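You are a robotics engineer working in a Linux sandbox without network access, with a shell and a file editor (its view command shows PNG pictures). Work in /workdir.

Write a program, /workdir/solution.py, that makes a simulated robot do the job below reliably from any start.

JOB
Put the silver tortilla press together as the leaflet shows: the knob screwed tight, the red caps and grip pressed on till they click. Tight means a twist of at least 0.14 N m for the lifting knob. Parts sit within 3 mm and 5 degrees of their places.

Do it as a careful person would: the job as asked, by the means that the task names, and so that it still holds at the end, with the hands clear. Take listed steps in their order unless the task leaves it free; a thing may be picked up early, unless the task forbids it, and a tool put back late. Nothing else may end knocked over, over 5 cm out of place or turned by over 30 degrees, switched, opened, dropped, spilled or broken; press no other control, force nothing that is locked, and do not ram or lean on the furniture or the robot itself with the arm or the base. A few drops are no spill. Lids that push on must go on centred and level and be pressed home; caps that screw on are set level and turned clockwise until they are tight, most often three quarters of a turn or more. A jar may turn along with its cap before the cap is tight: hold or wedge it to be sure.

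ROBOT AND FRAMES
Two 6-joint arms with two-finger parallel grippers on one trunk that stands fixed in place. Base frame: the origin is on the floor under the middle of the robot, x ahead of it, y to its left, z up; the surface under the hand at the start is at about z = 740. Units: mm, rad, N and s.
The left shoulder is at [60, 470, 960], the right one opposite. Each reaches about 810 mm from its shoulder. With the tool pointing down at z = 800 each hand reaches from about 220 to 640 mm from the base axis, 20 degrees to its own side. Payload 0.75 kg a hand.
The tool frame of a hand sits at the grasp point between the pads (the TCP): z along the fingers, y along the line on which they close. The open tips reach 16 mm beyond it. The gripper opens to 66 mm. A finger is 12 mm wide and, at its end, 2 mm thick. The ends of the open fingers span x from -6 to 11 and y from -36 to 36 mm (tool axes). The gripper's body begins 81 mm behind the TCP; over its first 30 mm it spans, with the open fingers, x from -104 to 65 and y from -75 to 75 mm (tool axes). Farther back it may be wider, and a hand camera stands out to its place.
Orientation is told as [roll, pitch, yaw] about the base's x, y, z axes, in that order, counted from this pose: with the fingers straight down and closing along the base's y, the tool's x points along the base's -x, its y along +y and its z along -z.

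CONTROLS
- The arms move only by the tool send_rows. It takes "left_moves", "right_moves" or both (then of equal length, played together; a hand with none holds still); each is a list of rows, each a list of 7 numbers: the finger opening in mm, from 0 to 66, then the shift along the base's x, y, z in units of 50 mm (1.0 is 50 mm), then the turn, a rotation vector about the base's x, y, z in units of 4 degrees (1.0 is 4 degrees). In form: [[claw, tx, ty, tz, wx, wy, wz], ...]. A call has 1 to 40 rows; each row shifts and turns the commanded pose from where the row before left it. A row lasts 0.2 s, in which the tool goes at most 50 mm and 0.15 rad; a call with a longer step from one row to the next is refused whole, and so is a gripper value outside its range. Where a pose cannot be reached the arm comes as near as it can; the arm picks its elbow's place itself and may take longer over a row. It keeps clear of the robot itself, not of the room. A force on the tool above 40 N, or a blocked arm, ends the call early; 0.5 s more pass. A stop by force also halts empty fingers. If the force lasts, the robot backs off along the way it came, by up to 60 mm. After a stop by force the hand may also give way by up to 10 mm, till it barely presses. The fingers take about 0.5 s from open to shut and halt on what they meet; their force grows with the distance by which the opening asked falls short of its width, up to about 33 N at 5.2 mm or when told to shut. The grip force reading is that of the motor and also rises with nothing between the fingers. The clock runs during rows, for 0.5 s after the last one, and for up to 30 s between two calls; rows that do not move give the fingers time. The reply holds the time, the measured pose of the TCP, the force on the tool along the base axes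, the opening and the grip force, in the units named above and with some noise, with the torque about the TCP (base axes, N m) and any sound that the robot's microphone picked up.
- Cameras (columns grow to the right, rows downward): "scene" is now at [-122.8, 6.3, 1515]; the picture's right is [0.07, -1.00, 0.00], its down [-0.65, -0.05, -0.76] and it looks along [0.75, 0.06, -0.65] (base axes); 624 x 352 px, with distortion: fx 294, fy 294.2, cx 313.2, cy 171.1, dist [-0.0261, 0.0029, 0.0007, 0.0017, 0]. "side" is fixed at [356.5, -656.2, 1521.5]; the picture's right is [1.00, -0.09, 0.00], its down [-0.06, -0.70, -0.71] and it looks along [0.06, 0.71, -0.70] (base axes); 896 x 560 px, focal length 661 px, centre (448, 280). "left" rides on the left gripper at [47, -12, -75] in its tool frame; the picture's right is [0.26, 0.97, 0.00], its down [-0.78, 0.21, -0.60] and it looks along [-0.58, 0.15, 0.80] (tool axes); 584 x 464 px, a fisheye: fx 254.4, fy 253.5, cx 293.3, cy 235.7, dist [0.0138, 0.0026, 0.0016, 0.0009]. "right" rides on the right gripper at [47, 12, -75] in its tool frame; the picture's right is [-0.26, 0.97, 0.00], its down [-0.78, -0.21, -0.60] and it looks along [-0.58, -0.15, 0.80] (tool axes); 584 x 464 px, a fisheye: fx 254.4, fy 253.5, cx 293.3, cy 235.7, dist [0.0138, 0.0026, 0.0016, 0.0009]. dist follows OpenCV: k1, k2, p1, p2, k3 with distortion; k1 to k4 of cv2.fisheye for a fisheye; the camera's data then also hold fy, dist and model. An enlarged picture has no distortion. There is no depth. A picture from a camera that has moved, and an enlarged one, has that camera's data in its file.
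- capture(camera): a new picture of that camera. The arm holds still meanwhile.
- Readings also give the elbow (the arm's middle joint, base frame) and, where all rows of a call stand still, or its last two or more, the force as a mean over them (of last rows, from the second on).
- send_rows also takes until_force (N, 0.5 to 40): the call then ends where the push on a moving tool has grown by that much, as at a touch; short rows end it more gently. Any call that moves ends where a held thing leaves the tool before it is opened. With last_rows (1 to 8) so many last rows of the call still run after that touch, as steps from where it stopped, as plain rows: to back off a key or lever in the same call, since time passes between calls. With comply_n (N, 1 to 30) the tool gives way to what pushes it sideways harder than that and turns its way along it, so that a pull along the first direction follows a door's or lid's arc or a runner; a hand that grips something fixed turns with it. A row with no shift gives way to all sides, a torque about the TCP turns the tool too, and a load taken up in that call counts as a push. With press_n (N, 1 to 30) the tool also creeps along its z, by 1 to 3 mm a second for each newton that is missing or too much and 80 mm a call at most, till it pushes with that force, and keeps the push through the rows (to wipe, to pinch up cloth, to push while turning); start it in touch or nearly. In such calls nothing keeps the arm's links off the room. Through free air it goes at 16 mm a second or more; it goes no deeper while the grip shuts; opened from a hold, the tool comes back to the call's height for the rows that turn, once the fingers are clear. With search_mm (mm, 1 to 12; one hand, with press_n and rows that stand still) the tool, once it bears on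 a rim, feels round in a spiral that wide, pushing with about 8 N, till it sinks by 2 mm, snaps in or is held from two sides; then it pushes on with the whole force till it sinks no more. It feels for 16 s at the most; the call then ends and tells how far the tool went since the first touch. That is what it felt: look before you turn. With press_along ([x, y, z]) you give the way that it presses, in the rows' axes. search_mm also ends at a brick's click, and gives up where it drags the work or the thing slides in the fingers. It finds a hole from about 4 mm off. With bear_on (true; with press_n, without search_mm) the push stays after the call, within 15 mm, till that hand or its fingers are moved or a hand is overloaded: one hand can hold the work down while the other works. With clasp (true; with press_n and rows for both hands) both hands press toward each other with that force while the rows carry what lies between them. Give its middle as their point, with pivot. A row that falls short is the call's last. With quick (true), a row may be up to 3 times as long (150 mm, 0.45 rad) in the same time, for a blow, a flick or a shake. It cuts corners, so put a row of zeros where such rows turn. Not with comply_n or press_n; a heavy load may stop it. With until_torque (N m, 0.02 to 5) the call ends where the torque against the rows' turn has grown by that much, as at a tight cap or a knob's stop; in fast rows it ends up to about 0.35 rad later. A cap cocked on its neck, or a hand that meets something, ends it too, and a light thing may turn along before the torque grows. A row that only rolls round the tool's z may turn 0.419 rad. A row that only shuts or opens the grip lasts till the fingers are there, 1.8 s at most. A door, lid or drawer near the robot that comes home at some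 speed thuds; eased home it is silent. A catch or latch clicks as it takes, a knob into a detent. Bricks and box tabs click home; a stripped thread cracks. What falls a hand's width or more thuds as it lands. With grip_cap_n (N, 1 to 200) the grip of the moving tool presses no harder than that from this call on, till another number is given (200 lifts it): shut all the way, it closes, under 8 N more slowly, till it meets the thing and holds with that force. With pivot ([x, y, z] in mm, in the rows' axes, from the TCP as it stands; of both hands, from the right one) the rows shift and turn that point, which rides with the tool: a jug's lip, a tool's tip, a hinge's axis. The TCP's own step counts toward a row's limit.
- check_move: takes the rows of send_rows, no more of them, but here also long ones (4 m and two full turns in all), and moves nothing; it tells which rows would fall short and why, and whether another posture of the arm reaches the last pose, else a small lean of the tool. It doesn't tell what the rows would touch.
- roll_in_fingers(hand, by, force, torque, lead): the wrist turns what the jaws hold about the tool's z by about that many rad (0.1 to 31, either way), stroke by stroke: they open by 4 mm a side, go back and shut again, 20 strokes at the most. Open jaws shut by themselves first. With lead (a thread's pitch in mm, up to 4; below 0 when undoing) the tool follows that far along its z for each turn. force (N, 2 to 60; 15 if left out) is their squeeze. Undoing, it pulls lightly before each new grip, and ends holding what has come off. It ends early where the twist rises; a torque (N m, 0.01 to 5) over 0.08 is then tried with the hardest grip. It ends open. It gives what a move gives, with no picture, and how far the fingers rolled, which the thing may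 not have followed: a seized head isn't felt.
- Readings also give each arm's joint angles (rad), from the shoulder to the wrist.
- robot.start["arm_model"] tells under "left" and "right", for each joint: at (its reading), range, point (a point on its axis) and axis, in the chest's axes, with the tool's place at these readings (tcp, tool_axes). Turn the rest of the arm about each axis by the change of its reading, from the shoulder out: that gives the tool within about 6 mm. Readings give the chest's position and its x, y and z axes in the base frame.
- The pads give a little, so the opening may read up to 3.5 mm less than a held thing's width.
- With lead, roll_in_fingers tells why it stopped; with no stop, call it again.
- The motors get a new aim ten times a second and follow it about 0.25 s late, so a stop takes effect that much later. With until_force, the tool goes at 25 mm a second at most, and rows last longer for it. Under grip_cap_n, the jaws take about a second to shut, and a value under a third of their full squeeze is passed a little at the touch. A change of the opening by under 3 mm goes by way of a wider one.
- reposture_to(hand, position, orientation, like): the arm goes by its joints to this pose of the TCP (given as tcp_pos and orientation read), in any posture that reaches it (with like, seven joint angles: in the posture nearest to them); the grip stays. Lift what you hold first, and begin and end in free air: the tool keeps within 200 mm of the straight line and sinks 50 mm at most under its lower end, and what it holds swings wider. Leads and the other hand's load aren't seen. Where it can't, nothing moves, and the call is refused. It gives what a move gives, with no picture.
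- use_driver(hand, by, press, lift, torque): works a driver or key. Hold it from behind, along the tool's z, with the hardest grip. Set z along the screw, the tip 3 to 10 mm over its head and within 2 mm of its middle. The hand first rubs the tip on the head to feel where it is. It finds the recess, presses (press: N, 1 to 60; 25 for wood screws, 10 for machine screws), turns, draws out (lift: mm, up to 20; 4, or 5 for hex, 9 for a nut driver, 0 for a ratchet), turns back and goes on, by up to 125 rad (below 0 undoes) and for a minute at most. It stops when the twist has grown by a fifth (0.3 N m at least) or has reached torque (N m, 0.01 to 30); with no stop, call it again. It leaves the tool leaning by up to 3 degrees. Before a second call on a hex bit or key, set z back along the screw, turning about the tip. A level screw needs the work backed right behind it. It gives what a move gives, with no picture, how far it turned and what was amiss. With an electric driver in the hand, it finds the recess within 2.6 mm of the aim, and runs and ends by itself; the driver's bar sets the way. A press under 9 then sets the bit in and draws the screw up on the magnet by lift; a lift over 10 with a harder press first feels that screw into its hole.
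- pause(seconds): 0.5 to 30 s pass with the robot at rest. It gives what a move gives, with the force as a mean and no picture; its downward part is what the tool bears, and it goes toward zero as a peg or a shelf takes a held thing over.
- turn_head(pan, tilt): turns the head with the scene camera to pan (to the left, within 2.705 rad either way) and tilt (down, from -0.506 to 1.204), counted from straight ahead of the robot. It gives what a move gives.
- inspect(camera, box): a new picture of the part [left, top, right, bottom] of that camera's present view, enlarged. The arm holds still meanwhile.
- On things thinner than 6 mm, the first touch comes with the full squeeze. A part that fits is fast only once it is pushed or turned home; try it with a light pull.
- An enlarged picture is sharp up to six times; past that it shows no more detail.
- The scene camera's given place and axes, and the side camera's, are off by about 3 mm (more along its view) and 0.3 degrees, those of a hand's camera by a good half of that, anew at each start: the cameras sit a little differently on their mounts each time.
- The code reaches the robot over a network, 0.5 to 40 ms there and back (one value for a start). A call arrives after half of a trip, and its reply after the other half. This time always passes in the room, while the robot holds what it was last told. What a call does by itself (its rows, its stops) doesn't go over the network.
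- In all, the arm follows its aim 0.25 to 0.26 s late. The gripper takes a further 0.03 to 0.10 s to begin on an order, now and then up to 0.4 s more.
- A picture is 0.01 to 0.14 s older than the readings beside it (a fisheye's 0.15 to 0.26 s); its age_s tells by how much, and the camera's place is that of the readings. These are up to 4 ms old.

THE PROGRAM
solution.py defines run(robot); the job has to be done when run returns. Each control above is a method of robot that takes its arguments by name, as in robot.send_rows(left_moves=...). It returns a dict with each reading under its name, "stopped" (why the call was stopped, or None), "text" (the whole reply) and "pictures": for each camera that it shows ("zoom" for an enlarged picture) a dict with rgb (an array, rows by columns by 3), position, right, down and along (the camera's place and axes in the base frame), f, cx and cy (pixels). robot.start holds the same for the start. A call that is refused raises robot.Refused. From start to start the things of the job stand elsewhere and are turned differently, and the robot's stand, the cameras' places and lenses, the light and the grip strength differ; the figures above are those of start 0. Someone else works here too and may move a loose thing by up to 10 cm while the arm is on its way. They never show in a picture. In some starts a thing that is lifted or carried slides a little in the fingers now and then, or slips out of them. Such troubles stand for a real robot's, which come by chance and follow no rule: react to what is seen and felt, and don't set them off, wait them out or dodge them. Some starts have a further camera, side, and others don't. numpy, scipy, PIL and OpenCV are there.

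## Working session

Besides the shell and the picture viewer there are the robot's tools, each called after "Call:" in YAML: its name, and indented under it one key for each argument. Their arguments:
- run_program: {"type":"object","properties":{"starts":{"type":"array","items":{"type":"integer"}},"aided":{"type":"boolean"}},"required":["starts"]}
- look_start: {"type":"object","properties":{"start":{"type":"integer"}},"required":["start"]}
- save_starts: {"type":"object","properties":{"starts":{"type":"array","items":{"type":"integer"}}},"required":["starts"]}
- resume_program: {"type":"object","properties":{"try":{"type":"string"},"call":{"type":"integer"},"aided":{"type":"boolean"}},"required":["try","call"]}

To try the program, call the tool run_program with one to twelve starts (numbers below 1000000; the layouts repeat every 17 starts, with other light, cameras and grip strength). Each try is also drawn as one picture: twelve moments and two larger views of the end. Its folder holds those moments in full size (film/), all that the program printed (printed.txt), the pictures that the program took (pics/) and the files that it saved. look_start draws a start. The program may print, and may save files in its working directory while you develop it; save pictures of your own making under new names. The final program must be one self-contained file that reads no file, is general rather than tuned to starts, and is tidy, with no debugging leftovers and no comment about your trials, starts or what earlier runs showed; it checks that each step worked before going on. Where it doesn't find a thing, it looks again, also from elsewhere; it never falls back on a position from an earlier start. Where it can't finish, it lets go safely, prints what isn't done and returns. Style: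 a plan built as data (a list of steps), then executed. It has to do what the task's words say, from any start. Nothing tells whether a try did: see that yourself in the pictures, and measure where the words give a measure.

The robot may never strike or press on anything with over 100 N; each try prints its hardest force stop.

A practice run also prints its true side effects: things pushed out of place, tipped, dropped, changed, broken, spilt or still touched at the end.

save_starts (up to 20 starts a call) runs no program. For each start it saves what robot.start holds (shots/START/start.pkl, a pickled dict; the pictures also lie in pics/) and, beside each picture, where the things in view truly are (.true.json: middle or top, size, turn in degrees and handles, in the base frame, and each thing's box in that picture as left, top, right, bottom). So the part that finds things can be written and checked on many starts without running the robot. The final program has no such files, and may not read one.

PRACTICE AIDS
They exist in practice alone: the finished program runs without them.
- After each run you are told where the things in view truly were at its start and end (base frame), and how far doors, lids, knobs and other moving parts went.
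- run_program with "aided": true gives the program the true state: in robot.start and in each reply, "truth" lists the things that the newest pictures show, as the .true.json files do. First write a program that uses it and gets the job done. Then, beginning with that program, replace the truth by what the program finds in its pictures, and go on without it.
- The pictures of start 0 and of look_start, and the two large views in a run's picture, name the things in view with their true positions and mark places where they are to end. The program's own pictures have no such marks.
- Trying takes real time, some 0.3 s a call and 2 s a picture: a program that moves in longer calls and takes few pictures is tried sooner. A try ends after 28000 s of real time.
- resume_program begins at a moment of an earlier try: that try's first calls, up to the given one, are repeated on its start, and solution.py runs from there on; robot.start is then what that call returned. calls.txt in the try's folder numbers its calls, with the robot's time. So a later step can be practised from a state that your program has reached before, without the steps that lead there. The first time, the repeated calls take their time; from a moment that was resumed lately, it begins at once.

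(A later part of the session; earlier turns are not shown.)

```bash
cd /workdir && wc -l src/*.py && ls runs | tail -30
```

```text
   147 src/k_arm.py
    92 src/k_cam.py
   208 src/k_find.py
   218 src/k_fit.py
    76 src/k_geom.py
   176 src/k_hand.py
   137 src/k_haul.py
   318 src/k_job.py
    61 src/k_kin.py
    72 src/k_kinds.py
   119 src/k_look.py
    90 src/k_parts.py
   279 src/k_plan.py
   174 src/k_room.py
   163 src/k_solid.py
   503 src/k_steps.py
  2833 total
043_start3
043_start4
043_start5
043_start6
043_start8
043_start9
044_start34
044_start35
044_start36
044_start37
044_start41
044_start42
044_start43
044_start45
044_start47
044_start48
044_start49
044_start50
045_start52
045_start53
045_start55
045_start56
045_start57
045_start58
045_start59
045_start60
045_start61
045_start63
045_start65
045_start66
```

```bash
cd /workdir && cat src/k_find.py
```

```text
def find_board(view):
    """The pose of the blue board in a picture of the whole bench, or None."""
    c = view.level(0)
    blue = (c[..., 2] - c[..., 0] > 22) & (c[..., 2] > c[..., 1])
    count, labels, stats, _ = cv2.connectedComponentsWithStats(blue.astype(np.uint8))
    if count < 2:
        return None
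    uv = np.argwhere(labels == 1 + stats[1:, 4].argmax())[:, ::-1]
    middle, size, angle = cv2.minAreaRect(view.on_level(uv, BOARD_TOP)[:, :2].astype(np.float32))
    if abs(min(size) - 335) < 30 and abs(max(size) - 785) < 40:
        yaw = np.radians(angle + 90 * (size[0] > size[1]))
        board = Frame(pose(rot(Z * wrap(2 * yaw) / 2), (*middle, 0)), (10, 10, 0, 0, 0, 0.03), solid=BOARD)
        fit([(view, Frame(view.T))], [board], reach=8.0, finest=2.5)
        return board.T


def riding(body, riders):
    """Copies of the parts that ride on a part, placed on a trial frame of it."""
    return [Frame(T, parent=body, solid=solid) for T, solid in riders]


def peaks(view, kind, stands, places, blockers, riders, level, count, spacing):
    """The poses, out of the stands at the places, whose edges fit the picture best; each with its score."""
    camera = Frame(view.T)
    places = places[view.inside(view.project(places), 3)]
    cells = np.unique((places[:, :2] - places[:, :2].min(0, initial=1e4)) // 260, axis=0, return_inverse=True)[1].ravel()
    scores = np.zeros((len(stands), len(places)))
    for cell in set(cells):
        some = places[cells == cell]
        middle = some.mean(0)
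        for row, T in zip(scores, stands):
            body = Frame(shifted(T, middle), solid=kind.solid)
            row[cells == cell] = sweep_scores(view, camera, body, blockers + riding(body, riders), some - middle, level,
                                              100 if spacing else 160)
    found = []
    while len(found) < count and scores.max(initial=0) > 0.03:
        i, j = np.unravel_index(scores.argmax(), scores.shape)
        found.append((scores[i, j], shifted(stands[i], places[j])))
        if spacing:
            scores[:, np.linalg.norm(places - places[j], axis=1) < spacing] = 0
        else:
            scores[[k for k, T in enumerate(stands) if norm(T[:3, :3] - stands[i][:3, :3]) < 0.5]] = 0
    return found


def toned(view, camera, solid, T, blockers):
    """The share of a red, dark or grey piece at T that shows its tone in the picture."""
    if solid.tone == 'any':
        return 1.0
    middle = solid.centre * Z
    core = middle + (solid.edges[:, :3] - middle) * np.resize((0.3, 0.55, 0.8), len(solid.edges))[:, None]
    for other in blockers:
        back = inv(other.world)
        core = core[~other.solid.hides(apply(back @ T, core), apply(back, camera.world[:3, 3]))]
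    if len(core) < 10:
        return 0.0

    def values(tone, points):
        return view.sample(view.level(0, tone), view.pixels(apply(inv(camera.world) @ T, points))[None])[0]

    if solid.tone == 'red':
        return (values('red', core) > 40).mean()
    shows = values('any', core) @ (-1, 0, 1) < 28
    if solid.tone == 'dark':
        shows &= values('dark', core) > np.percentile(values('dark', 3.2 * core - 2.2 * middle), 25) + 40
    return shows.mean()


def mouth_up(view, camera, cap):
    """Whether the cap's end that faces the camera is its open one; None if no end shows well."""
    M = inv(camera.world) @ cap.world
    eye = apply(inv(M), np.zeros(3))
    height = 0.0 if eye[2] < 9 else cap.solid.high[2]
    if abs(unit(eye - height * Z)[2]) < 0.33:
        return None
    disc = grid(X, Y, 8, 1.0)
    r = np.linalg.norm(disc, axis=1)
    red = view.sample(view.level(0)[..., 0], view.pixels(apply(M, disc + height * Z))[None])[0]
    return bool(np.percentile(red[r < 5.5], 12) < 0.87 * np.median(red[(r > 6) & (r < 8.5)]))


def turned_over(part):
    """The pose of a round part with its ends swapped."""
    return part.T @ pose(rot(X * np.pi), part.solid.high[2] * Z)


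def examine(view, room, part, guess, hidden_by=()):
    """The part's best resting pose near a guess, as a frame with its score."""
    kind, camera, middle = part.kind, Frame(view.T), apply(guess, part.solid.centre)
    others = [p for p in room.parts if p.found and p is not part and not p.rides_on(part)]
    blockers, riders = others + [room.sockets, room.board, *hidden_by], room.riders(part)
    scale = view.f[0] / norm(middle - view.T[:3, 3])
    level = int(np.clip(np.log2(np.clip(kind.solid.radius / 30, 1.1, 2.6) * scale) + 0.5, 0, 2))
    places = middle + grid(X, Y, 14 + 0.15 * kind.solid.radius, 1.3 * 2 ** level / scale)
    stands = kind.stands(np.clip(400 / kind.solid.radius, 4, 20))
    starts = []
    for z in sorted(set(room.on_floor(places)[:, 2])):
        level_places = places * (1, 1, 0) + z * Z
        fits = np.sign(z - TABLE - 6) * room.inward(level_places) > (-4 if z > TABLE or kind is BASE else 4)
        starts += peaks(view, kind, stands, level_places[fits], blockers, riders, level, 3, 0)
    tipped = [room.settled(kind, T) for _, T in sorted(starts, key=lambda start: -start[0])[:2] if kind is not BASE]
    for T in [T for T in tipped if T is not None] + [guess]:
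        centre = apply(T, kind.solid.centre)
        starts += peaks(view, kind, [shifted(T, -centre)], places - middle + centre, blockers, riders, level, 1, 0)
    found = [Frame(guess, solid=kind.solid)]
    for _, T in starts:
        T = room.standing(T) if kind is BASE else T
        centre = Frame(pose(None, apply(T, kind.solid.centre)), (5, 5, 0.7, 0.02, 0.02, 0.15))
        body = Frame(inv(centre.T) @ T, parent=centre, solid=kind.solid)
        fit([(view, camera)], [body], blockers + riding(body, riders), 2 * 2 ** level / scale, 0.5 / scale)
        body.T, body.parent = body.world, None
        p = part.points(body.T)
        beside = others if room.in_holder(kind, body.T) else others + [room.sockets]
        buried = [other.solid.depth(apply(inv(other.world), p)) > -1 for other in beside]
        buried.append((room.inward(p) > 3.5) & (p[:, 2] < BOARD_TOP - 5))
        shown = body.count / (visible_edges(view, camera, body, [])[3].sum() + 1)
        body.score *= toned(view, camera, kind.patch, body.T, blockers) ** 2 * (np.any(buried, 0).mean() < 0.08)
        body.score *= 1.0 if kind is BASE else min(1.0, shown / 0.45)
        found.append(body)
    in_holder = found[-1].score > 0.55 and room.in_holder(kind, found[-1].T)
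    best = found[-1] if in_holder else max(found, key=lambda b: b.score * b.count ** 0.4)
    best.score += 0.15 * in_holder
    if kind is CAP and mouth_up(view, camera, best) == (apply(inv(best.T), view.T[:3, 3])[2] >= 9):
        best.T = turned_over(best)
    return best


def candidates(views, room, part):
    """Where in wide pictures the part may be, likeliest first."""
    kind, found = part.kind, []
    stands = kind.stands({LEVER: 6, PIN: 15, BASE: 12, UPPER: 12}.get(kind, 30), (0,) if kind in (CAP, KNOB) else None)
    for view in views:
        scale = view.f[0] / max(view.T[2, 3] - TABLE, 100) / 1.25
        level = int(np.clip(np.log2(2.5 * scale) + 0.5, 0, 2))
        places = room.places(1.3 * 2 ** level / scale)
        places = places[view.inside(view.project(places), 3)]
        for back, solid in room.obstacles(part):
            p = apply(back, places + 15 * Z)
            places = places[(solid.depth(p) < -2.5) & ~solid.hides(p, apply(back, view.T[:3, 3]), -2.0)]
        found += peaks(view, kind, stands, places, [], room.riders(part), level, 4, 24 + 0.3 * kind.solid.radius)
    found = [T for _, T in sorted(found, key=lambda x: -x[0])]
    return [T for i, T in enumerate(found) if all(norm(apply(T - S, kind.solid.centre)) > 12 for S in found[:i])][:8]


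class Head:
    """The head's camera, which finds the board and the parts on the bench."""

    def __init__(self, robot, room):
        self.robot, self.room, self.wide, self.tiles = robot, room, None, []

    def view(self, picture):
        view = View(picture)
        view.T = shifted(view.T, self.room.drift)
        return view

    def overlook(self, pan):
        """Takes a picture of the whole bench; tells whether the board is in it."""
        self.robot.turn_head(pan=pan, tilt=0.93)
        self.wide, self.tiles = self.view(self.robot.capture(camera='scene')['pictures']['scene']), []
        board = find_board(self.wide)
        if board is not None:
            self.room.lay_out(board)
        return board is not None

    def closeup(self, point, size):
        wide = self.wide
        whole = vec(wide.width, wide.height)
        half = whole / wide.height * np.clip(0.5 * size * wide.f[0] / apply(inv(wide.T), point)[2], 30, 120)
        middle = np.clip(wide.project(point), half, whole - half)
        box = np.r_[middle - half, middle + half].astype(int).tolist()
        return self.view(self.robot.inspect(camera='scene', box=box)['pictures']['zoom'])

    def guesses(self, part):
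        """The board's holders for the part, then the likeliest places on the whole bench."""
        yield self.room.holders(part.kind)
        if not self.tiles:
            middle = self.room.board.T[:3, 3] + TABLE * Z
            self.tiles = [self.closeup(middle + (x, y, 0), 340) for x in (-220, 60) for y in (-370, 0, 370)]
        for T in candidates(self.tiles, self.room, part):
            yield [T]

    def sighting(self, part, guess):
        """The part's best pose near a guess. It counts for more where the part was, for less where a hand has missed it."""
        best = examine(self.closeup(apply(guess, part.solid.centre), 2.6 * part.solid.radius), self.room, part, guess)
        middle = apply(best.T, part.solid.centre)
        misses = sum(norm(middle - place) < 20 + 0.2 * part.solid.radius for place in part.missed)
        best.score *= 0.75 ** misses if misses or norm(middle - part.middle) > 10 else 1.2
        return best

    def adopt(self, part, best, share):
        part.found = best.score > share * part.kind.score
        part.seen_close &= norm(apply(best.T, part.solid.centre) - part.middle) < 12
        if part.found and not part.seen_close:
            part.attach(None, best.T)

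    def locate(self, parts):
        """Looks for the parts first where they were last seen, then everywhere for those that are not there."""
        sightings = {part: Frame(part.world) for part in parts}
        for part in [p for p in parts if p.middle[2] > TABLE]:
            sightings[part] = self.sighting(part, part.world)
            self.adopt(part, sightings[part], 0.8)
        for part in [p for p in parts if not p.found]:
            best = sightings[part]
            for group in self.guesses(part):
                best = max([best] + [self.sighting(part, T) for T in group], key=lambda b: b.score)
                if best.score > part.kind.score:
                    break
            self.adopt(part, best, 0.65)
```

```bash
cd /workdir && cat src/k_steps.py
```

```text
PECKS = [0 * Z, 0 * Z] + [r * turn(a)[:3, 0] for r, first in ((2.6, 0), (4.6, 0), (3.6, 45)) for a in first + vec(0, 180, 90, 270)]
SOFT_GRIP, FIRM_GRIP, FULL_GRIP, TIGHT = 15, 23, 200, 0.24


def misfit(part):
    """How far a seated part's middle is from its place (mm) and how far it is turned (degrees)."""
    off = inv(part.seat.T) @ part.T
    turned = np.arccos(min(off[2, 2], 1.0)) if part.kind.round else norm(rotvec(off[:3, :3]))
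    return norm(apply(off, part.solid.centre) - part.solid.centre), np.degrees(turned)


def lies_true(part, within):
    shift, turned = misfit(part)
    return shift < within and turned < 3.5


class Fitting:
    """A held part on its way into its seat. Places are those of its tip, in the seat's axes."""

    def __init__(self, job, seat, hold):
        self.job, self.seat, self.hold, self.hand = job, seat, hold, hold.hand
        self.part, self.on, self.eyes = hold.hand.held, job.seated(seat.on), [hold.hand]
        self.bearing = 0 * Z

    @property
    def frame(self):
        return self.on.world @ self.seat.T @ pose(None, self.seat.tip)

    def tool(self, place, roll=0.0):
        tip = pose(None, self.seat.tip)
        return self.frame @ pose(rot(Y * np.radians(-roll)), place) @ inv(tip) @ self.hold.turn @ inv(self.part.T)

    def error(self, point=None):
        """Where the tip, or another point of the part, is from where it belongs."""
        point = self.seat.tip if point is None else point
        return apply(inv(self.on.world @ self.seat.T) @ self.part.world @ inv(self.hold.turn), point) - point

    def look(self, span=NEAR):
        look(self.eyes, [self.part, self.job.base], span)

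    def steer(self, place, roll=0.0, within=0.8):
        self.hand.slide(self.tool(place, roll), step=6.0, within=within, point=apply(self.part.T, self.seat.tip))
        self.note()

    def push(self, place, roll=0.0):
        self.hand.slide(self.tool(place, roll), step=2.5, touching=True)
        self.note()

    def note(self):
        self.hand.way_out = (self.seat.mouth + 15 - self.error()[2]) * self.frame[:3, 2]

    def watch(self, sides, spot, busy, nearest):
        """Has the other hand's camera watch a spot of the base, from one of the sides."""
        other, T = self.hand.other, self.job.base.world
        sides = sides @ T[:3, :3].T - 0.25 * other.chain.sign * Y
        place = lookout(other, apply(T, spot), sides, np.vstack([self.hold.spheres, *busy]), nearest)
        if place is not None:
            other.go(place, 10.0)
            self.eyes.append(other)

    def back_up(self):
        """Has the other hand hold what the part goes on; the lever is set straight and kept down."""
        other = self.hand.other
        (straighten if self.on.kind is LEVER else take)(other, self.on, self.hold.helper)
        if self.on.kind is LEVER:
            other.exert = self.bearing = -4 * Z
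            other.play([other.aim])
        self.eyes.append(other)

    def call_other(self):
        """Brings the other hand to back the work or to watch it."""
        seat = self.seat
        if seat.backed:
            self.back_up()
        elif seat is LOWER_SEAT:
            self.watch(seat.views, seat.spot, [], 170)
        elif seat is not KNOB_SEAT:
            sweep = [as_spheres(self.part.points(self.tool(d * Z) @ self.part.T), 1.0) for d in (0, seat.hover)]
            self.watch(seat.views, seat.spot, sweep, 85)
        self.look(LOST)

    def come_in(self):
        """Brings the part before its seat."""
        self.hand.go(self.tool(self.seat.hover * Z))
        self.call_other()
        slip = self.part.T @ self.hold.grasp.T
        if norm(apply(slip, PINCH) - PINCH) > 8 or norm(rotvec(slip[:3, :3])) > 0.35:
            raise Trouble(f'the {self.part.name} has slid too far in the fingers')

    def enter_fork(self):
        """A knuckle fits its fork too closely to drop in: it goes in rolled, feels for one ear and is set straight."""
        roll = 7.0 if self.part.kind is LEVER else 5.0
        first = min((1, -1), key=lambda k: self.hand.chain.stretch(self.tool(30 * Z, k * roll)))
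        for k, aside in ((first, 0), (first, 2), (-first, 0)):
            self.steer(((4 + aside) * k, 0, 35), k * roll, 1.5)
            self.look()
            self.steer(((4 + aside) * k, 0, 29), k * roll)
            for x, z, share in ((4 + aside, 20.5, 1), (-6, 16.5, 1), (-4, 12, 0.7)):
                self.push((x * k, 0, z), k * roll * share)
            self.look()
            if self.error()[2] < 19.5:
                return self.push(6 * Z)
            self.push(35 * Z)
        raise Trouble(f'the {self.part.name} does not go between the ears')

    def set_down(self, height):
        """Floats the part just over its seat, corrects, and lowers it."""
        for _ in range(3):
            self.look()
            self.hand.slide(self.tool(height * Z), step=5.0, within=0.7, point=PINCH)
            self.push(-3 * Z)
            self.look()
            if max(norm(self.error(p) * (1, 1, 0.4)) for p in (self.seat.tip, self.part.solid.centre)) < 1.7:
                return
            self.push(height * Z)
        self.push(-3 * Z)

    def thrust(self, aside, depth):
        """Pushes the part on for as long as it follows, steering against the sag that would make it bind."""
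        goal = self.error()[2]
        while self.error()[2] - goal < 5.5 and goal > depth - 7:
            goal = max(self.error()[2] - 9, depth - 7)
            line = aside * np.clip(goal / (0.8 * self.seat.mouth), 0.3, 1)
            self.push(line + np.clip(0.7 * (line - self.error()), -3, 3) * (1, 1, 0) + goal * Z)

    def insert(self, depth):
        """Slides the part in along its axis to within that depth of home; where it sticks, it is tried a little aside."""
        self.steer((self.seat.mouth + 6) * Z, within=1.2)
        self.look()
        pecks, deepest = list(PECKS), self.seat.mouth
        while pecks:
            aside = pecks.pop(0)
            self.steer(aside + min(self.error()[2] + 3, self.seat.mouth + 3) * Z, within=0.7)
            self.thrust(aside, depth)
            if not self.hand.feels() and self.error()[2] < self.seat.mouth - 9:
                self.hand_over()
                break
            self.look()
            if self.error()[2] < depth:
                return
            if self.error()[2] < deepest - 3.5:
                pecks, deepest = PECKS[1:], self.error()[2]
        raise Trouble(f'the {self.part.name} does not slide home')

    def squeeze(self, force, from_here=False):
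        """The two hands push the part and the work together."""
        hands, axis = (self.hand, self.hand.other), self.frame[:3, 2]
        hands[0].exert, hands[1].exert = -force * axis, force * axis + self.bearing
        rows = [hand.rows([hand.q + hand.trim if from_here else hand.aim] * 3) for hand in hands]
        rows = [r + [r[0][:1] + [0] * 6] * (max(map(len, rows)) - len(r)) for r in rows]
        reply = self.job.robot.send_rows(**{hand.side + '_moves': r for hand, r in zip(hands, rows)})
        for hand in hands:
            hand.read(reply)
            if reply['stopped']:
                hand.rest()
        return not reply['stopped']

    def click(self):
        """Presses harder and harder till the part clicks, then eases off without any pull on it.

        Between tries the fingers pinch anew, which frees a part that sits cocked."""
        room, self.part.seat = self.job.room, self.seat
        for most in (12, 18, 24, 30):
            for force in range(3, most + 1, 3):
                if not self.squeeze(force) or room.latched:
                    break
            self.squeeze(3, from_here=True)
            if room.latched:
                break
            if self.error()[2] < 4:
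                self.squeeze(1)
                for hand in self.eyes[:2 if self.part.kind is CAP else 1]:
                    hand.grip(hand.grasp.width + 6)
                    hand.pinch(hand.grasp)
        self.look()
        if not room.latched and self.job.attempt > 2:
            room.latched = norm(self.error() * (0.4, 0.4, 1)) < 1.0
        for hand in self.eyes:
            hand.claw = hand.grasp.width + 14
        self.squeeze(1)

    def hand_over(self):
        """From now on the part goes with what it sits on."""
        self.part.attach(self.on, inv(self.on.world) @ self.part.world @ inv(self.hold.turn))
        self.part.seat, self.hand.held = self.seat, None

    def leave(self):
        """Lets the part go in its seat and looks at it."""
        self.hand_over()
        for hand in self.eyes:
            if hand.grasp is not None:
                hand.let_go()
        look(self.eyes, [self.job.base], FAR)


def bring(job, seat):
    fitting = Fitting(job, seat, job.fetch(seat))
    fitting.come_in()
    return fitting


def regrasp(job, seat, holds):
    """Takes hold again of a part in its seat."""
    part, hold = job.seated(seat), cheapest(holds.values())
    if hold is None:
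        raise Trouble(f'no hand can take hold of the {part.name} in its place')
    hold.hand.other.go_home()
    take(hold.hand, part, hold)
    own(hold.hand, part, hold)
    part.seat = seat
    return Fitting(job, seat, hold)


def haul_base(job, haul, drift):
    """Draws the base along; drift: that of the room when the haul was planned."""
    base, hand, room = job.base, haul.hold.hand, job.room
    hand.other.go_home()
    take(hand, base, haul.hold)
    own(hand, base, haul.hold)
    base.seat, lift = BASE_SEAT, (5.5 if haul.raised else 2.0) * Z
    poses = [shifted(T, room.drift - drift) for T in haul.poses]
    hand.exert = lift
    if haul.raised:
        hand.slide(haul.stance(poses[0]) @ haul.hold.T, step=4.0, within=3.0)
    for i in range(2, len(poses), 4):
        hand.exert, hand.wring = lift + 0.8 * vec(haul.force[i].real, haul.force[i].imag, 0), 0.8 * haul.wring[i]
        hand.slide(*[haul.stance(T) @ haul.hold.T for T in poses[i - 1:i + 3]], touching=True)
    hand.exert, hand.wring = 0 * Z, 0.0
    hand.slide(room.standing(poses[-1]) @ haul.hold.T, step=4.0, touching=True)
    base.attach(None, room.standing(base.world))
    hand.let_go()


def lifters_of(job, *without):
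    """The hands that can get at the upper plate once the small parts and the given ones are out of the way."""
    bares = (job.obstacles(*job.small([], socketed), *without) for socketed in (False, True))
    holds = (picks_of(job.hands, job.upper, bare) or slides_of(job.hands, job.upper, bare) for bare in bares)
    return {hand for hand, _ in next(filter(None, holds), {})}


def bring_near(job, seat):
    """Clears the front of the bench and draws the base there, where both hands reach all round it."""
    base, upper, hands = job.base, job.upper, job.hands
    for _ in range(7):
        lifters, fixtures, job.station = lifters_of(job), job.fixtures(), None
        if lifters and station_cost(hands, base.T, fixtures, lifters, 0.8) < 20:
            job.station = base.T
            job.clear(job.zone())
            job.park(upper, job.zone(), ready=True)
            job.station = None
            return
        best, hauls, stays = np.inf, [], [] if lifters else [(inv(upper.T), upper.solid)]
        for cost, T in stations(hands, base, fixtures, stays, lifters or lifters_of(job, base) or hands):
            found = plan_hauls(hands, base, T, fixtures + stays)
            if found and cost + sum(haul.cost for haul in found) < best:
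                best, hauls, job.station = cost + sum(haul.cost for haul in found), found, T
        if not hauls:
            break
        drift, zone = job.room.drift, job.zone()
        for haul in hauls:
            zone += [shadow(base.points(a), base.points(b)) for a, b in zip(haul.poses[::4], haul.poses[4::4])]
            zone += [shadow(below(haul.spheres, 800))]
        for part in job.small([]):
            job.park(part, zone)
        for part in [upper] * bool(lifters) + [p for p in job.loose() if p.kind is PIN]:
            job.park(part, zone, ready=True)
        job.clear(zone, but=upper)
        haul_base(job, hauls[0], drift)
        job.survey()
    raise Trouble('the base cannot be brought to where both hands reach it')


def lay_plate(job, seat):
    """Lays a plate in its place."""
    if job.seated(seat) is None:
        fitting = bring(job, seat)
        if seat is LOWER_SEAT:
            fitting.steer(12 * Z, within=1.5)
        else:
            fitting.enter_fork()
        fitting.set_down(7.0 if seat is LOWER_SEAT else 3.5)
        fitting.leave()
        if lies_true(fitting.part, 2.3):
            return
    centre(job, seat, 2.0)


def centre(job, seat, within=1.4):
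    """Shifts a seated plate within its play till it lies in the middle of its place."""
    part = job.seated(seat)
    for allowed in (within, within + 0.3, within + 0.6, 2.8):
        job.look_over()
        if lies_true(part, allowed):
            return
        if allowed == 2.8:
            break
        fitting = regrasp(job, seat, all_holds(job.hands, part.kind.grasps, part.kind, part.world, 8 * Z, job.obstacles(),
                                               play=15.0, roll=0.3, reach=LAY_REACH + 15, spare=0.4))
        fitting.hand.exert = part.kind.weight * Z
        fitting.watch(LOWER_SEAT.views, LOWER_SEAT.spot, [], 150)
        fitting.look(LOST)
        fitting.set_down(7.0 if seat is LOWER_SEAT else 2.0)
        fitting.leave()
    raise Trouble(f'the {part.name} does not lie true')


def lay_lever(job, seat):
    """Lays the lever in its fork, and slides it along there till its eye lies between the holes of the ears."""
    lever, base = job.seated(seat), job.base

    def place():
        return base.world @ shifted(seat.T, lever.T[1, 3] * Y + FORK * Y)

    if lever is None:
        fitting = bring(job, seat)
        fitting.enter_fork()
        fitting.look()
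        fitting.steer(3 * Z)
        fitting.push(-3 * Z)
        fitting.hand_over()
        lever, hold = fitting.part, fitting.hold
    else:
        hold = cheapest(job.goals(seat).values())
        if hold is None:
            raise Trouble('no hand reaches the lever')
        hold.hand.other.go_home()
        approach(hold.hand, hold, lambda: place() @ inv(hold.turn), [base])
    hand = hold.hand
    hand.grasp = hold.grasp
    for allowed in (1.0, 1.2, 1.4, 1.6, 1.9, 2.2, 0):
        hand.relax()
        hand.grip(hold.opening)
        with suppress(Unseen):
            look([hand], [lever, base])
        if lever.score < 0.6 * LEVER.score:
            hand.let_go()
            job.confirm(lever)
            raise Trouble('the lever does not lie in its fork')
        shift = base.world[:3, 1] * -(lever.T[1, 3] + FORK)
        if norm(shift) < allowed:
            return hand.let_go()
        if allowed:
            hand.slide(place() @ hold.grasp.T, step=4.0, within=1.0, point=PINCH)
            hand.pinch(hold.grasp)
            hand.slide(shifted(hand.now, shift), step=2.0, within=0.5, point=PINCH)
    raise Trouble('the eye of the lever does not line up with the ears')


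def slip_in(job, seat):
    """Slides a pin through its hinge, or the knob onto its stud; if that has failed before, the hinge is lined up anew."""
    part, depth = job.seated(seat), 2.5 if seat.kind is PIN else 8.0
    if part is None:
        if job.attempt and seat is HINGE_PIN:
            centre(job, UPPER_SEAT)
        if job.attempt and seat is PIVOT_PIN:
            lay_lever(job, LEVER_SEAT)
        fitting = bring(job, seat)
    elif misfit(part)[0] > depth + 2:
        fitting = regrasp(job, seat, job.goals(seat))
        part.seat = None
        fitting.call_other()
    else:
        return
    fitting.insert(depth)
    fitting.leave()


def press_on(job, seat):
    """Presses a cap or the grip on till it clicks, while the other hand holds the pin or the lever against it."""
    part, room = job.seated(seat), job.room
    if part is not None and part.fast:
        return
    if part is None:
        fitting = bring(job, seat)
    else:
        fitting = regrasp(job, seat, job.goals(seat))
        fitting.call_other()
    room.latched = False
    if part is None:
        fitting.insert(8.0 if seat.kind is CAP else 20.0)
    fitting.click()
    with suppress(Unseen):
        fitting.leave()
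    part = fitting.part
    part.fast = room.latched
    if part.score < 0.6 * part.kind.score:
        job.confirm(part)
    if not part.fast:
        raise Trouble(f'the {part.name} has not clicked home')


def twist_home(hand):
    """Turns on in small steps with a firm grip; tells whether the twist rose to the tight one."""
    hand.grip(0, grip_cap_n=FIRM_GRIP)
    twists = [0.0]
    for _ in range(30):
        angle = hand.chain.sign * hand.aim[5] + 0.02
        if angle > 3.0:
            break
        hand.roll(angle, 0.02)
        twists.append(hand.twist)
        if np.mean(twists[-2:]) > TIGHT:
            return True
    return False


def screw_tight(job, seat):
    """Turns the knob stroke by stroke, the wrist's axis on the knob's, till it is tight."""
    knob = job.seated(seat)
    hold = cheapest(job.goals(seat).values())
    if hold is None:
        raise Trouble('no hand reaches the knob')
    hand = hold.hand
    hand.other.go_home()
    hand.claw = 46.0
    hand.go(back(knob.world @ hold.T, 18))
    seen = []
    for angle in (0.54, -2.6):
        hand.roll(angle, 0.3)
        look([hand], [job.base], FAR)
        seen.append(hand.T @ inv(hand.now) @ knob.world)
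    axis, hand.tool.T = unit(seen[0][:3, 2] + seen[1][:3, 2]), np.eye(4)
    point = np.mean([apply(T @ hold.T, PINCH[2] * Z) for T in seen], 0)
    R = tool_frame(-axis, hand.T[:3, 1])
    try:
        for stroke in range(16):
            depth = 2 + min(0.8 * stroke, max(knob.T[2, 3] - STUD[2], 0))
            hand.slide(pose(R, point + (PINCH[2] - depth) * axis), step=5.0, within=0.8, point=PINCH)
            hand.relax()
            hand.pinch(hold.grasp, grip_cap_n=SOFT_GRIP)
            hand.exert = -3 * axis
            if not hand.roll(2.5, 0.14, until_torque=0.12) and twist_home(hand):
                break
            hand.exert = 0 * axis
            hand.grip(44)
            hand.roll(-2.6, 0.3)
        else:
            raise Trouble('the knob does not get tight')
    finally:
        hand.relax()
        hand.grip(44, grip_cap_n=FULL_GRIP)
    hand.let_go()
    look([hand], [job.base], FAR)
    if misfit(knob)[0] > 3.0:
        raise Trouble('the knob has not gone down on its stud')


def check(job, seat):
    """Looks the finished press over, and swings the lever to the middle of its play."""
    grip, lever = job.seated(GRIP_SEAT), job.seated(LEVER_SEAT)
    for allowed in (1.6, 2.0, 2.4, 3.0):
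        job.look_over(grip)
        if lies_true(lever, allowed):
            return
        hold = cheapest(all_holds(job.hands, GRIP.grasps, GRIP, job.base.world @ GRIP_SEAT.on_base, 0 * Z,
                                  job.obstacles(grip), play=32.0, roll=0.25, spare=0.4).values())
        if hold is not None and allowed < 3.0:
            hold.hand.other.go_home()
            straighten(hold.hand, grip, hold)
            hold.hand.let_go()
    raise Trouble('the lever does not lie true')


PLAN = [
    ('set the base where both hands reach it', bring_near, BASE_SEAT),
    ('lay the lower plate on the base', lay_plate, LOWER_SEAT),
    ('lay the upper plate between the low ears', lay_plate, UPPER_SEAT),
    ('push a pin through the hinge', slip_in, HINGE_PIN),
    ('press a cap on the hinge pin', press_on, HINGE_CAP),
    ('set the knob on its stud', slip_in, KNOB_SEAT),
    ('screw the knob tight', screw_tight, KNOB_SEAT),
    ('centre the upper plate', centre, UPPER_SEAT),
    ('lay the lever between the tall ears', lay_lever, LEVER_SEAT),
    ('push a pin through the lever', slip_in, PIVOT_PIN),
    ('press a cap on the lever pin', press_on, PIVOT_CAP),
    ('press the grip on the lever', press_on, GRIP_SEAT),
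    ('look the press over', check, BASE_SEAT),
]


def carry_through(job, step, seat, fresh):
    """Does a step, after trouble again from a new survey; gives the last trouble if it cannot be done."""
    for job.attempt in range(7):
        try:
            if job.attempt or fresh:
                job.survey()
            return step(job, seat)
        except Exception as trouble:
            reason = str(trouble)
            job.recover()
    return reason


def run(robot):
    job = Job(robot)
    for i, (name, step, seat) in enumerate(PLAN):
        reason = carry_through(job, step, seat, fresh=i == 0)
        if reason is not None:
            print(f'Could not {name}: {reason}.')
            print('Not done: ' + '; '.join(name for name, _, _ in PLAN[i:]) + '.')
            return
    job.recover()
    print('The tortilla press is put together.')
```

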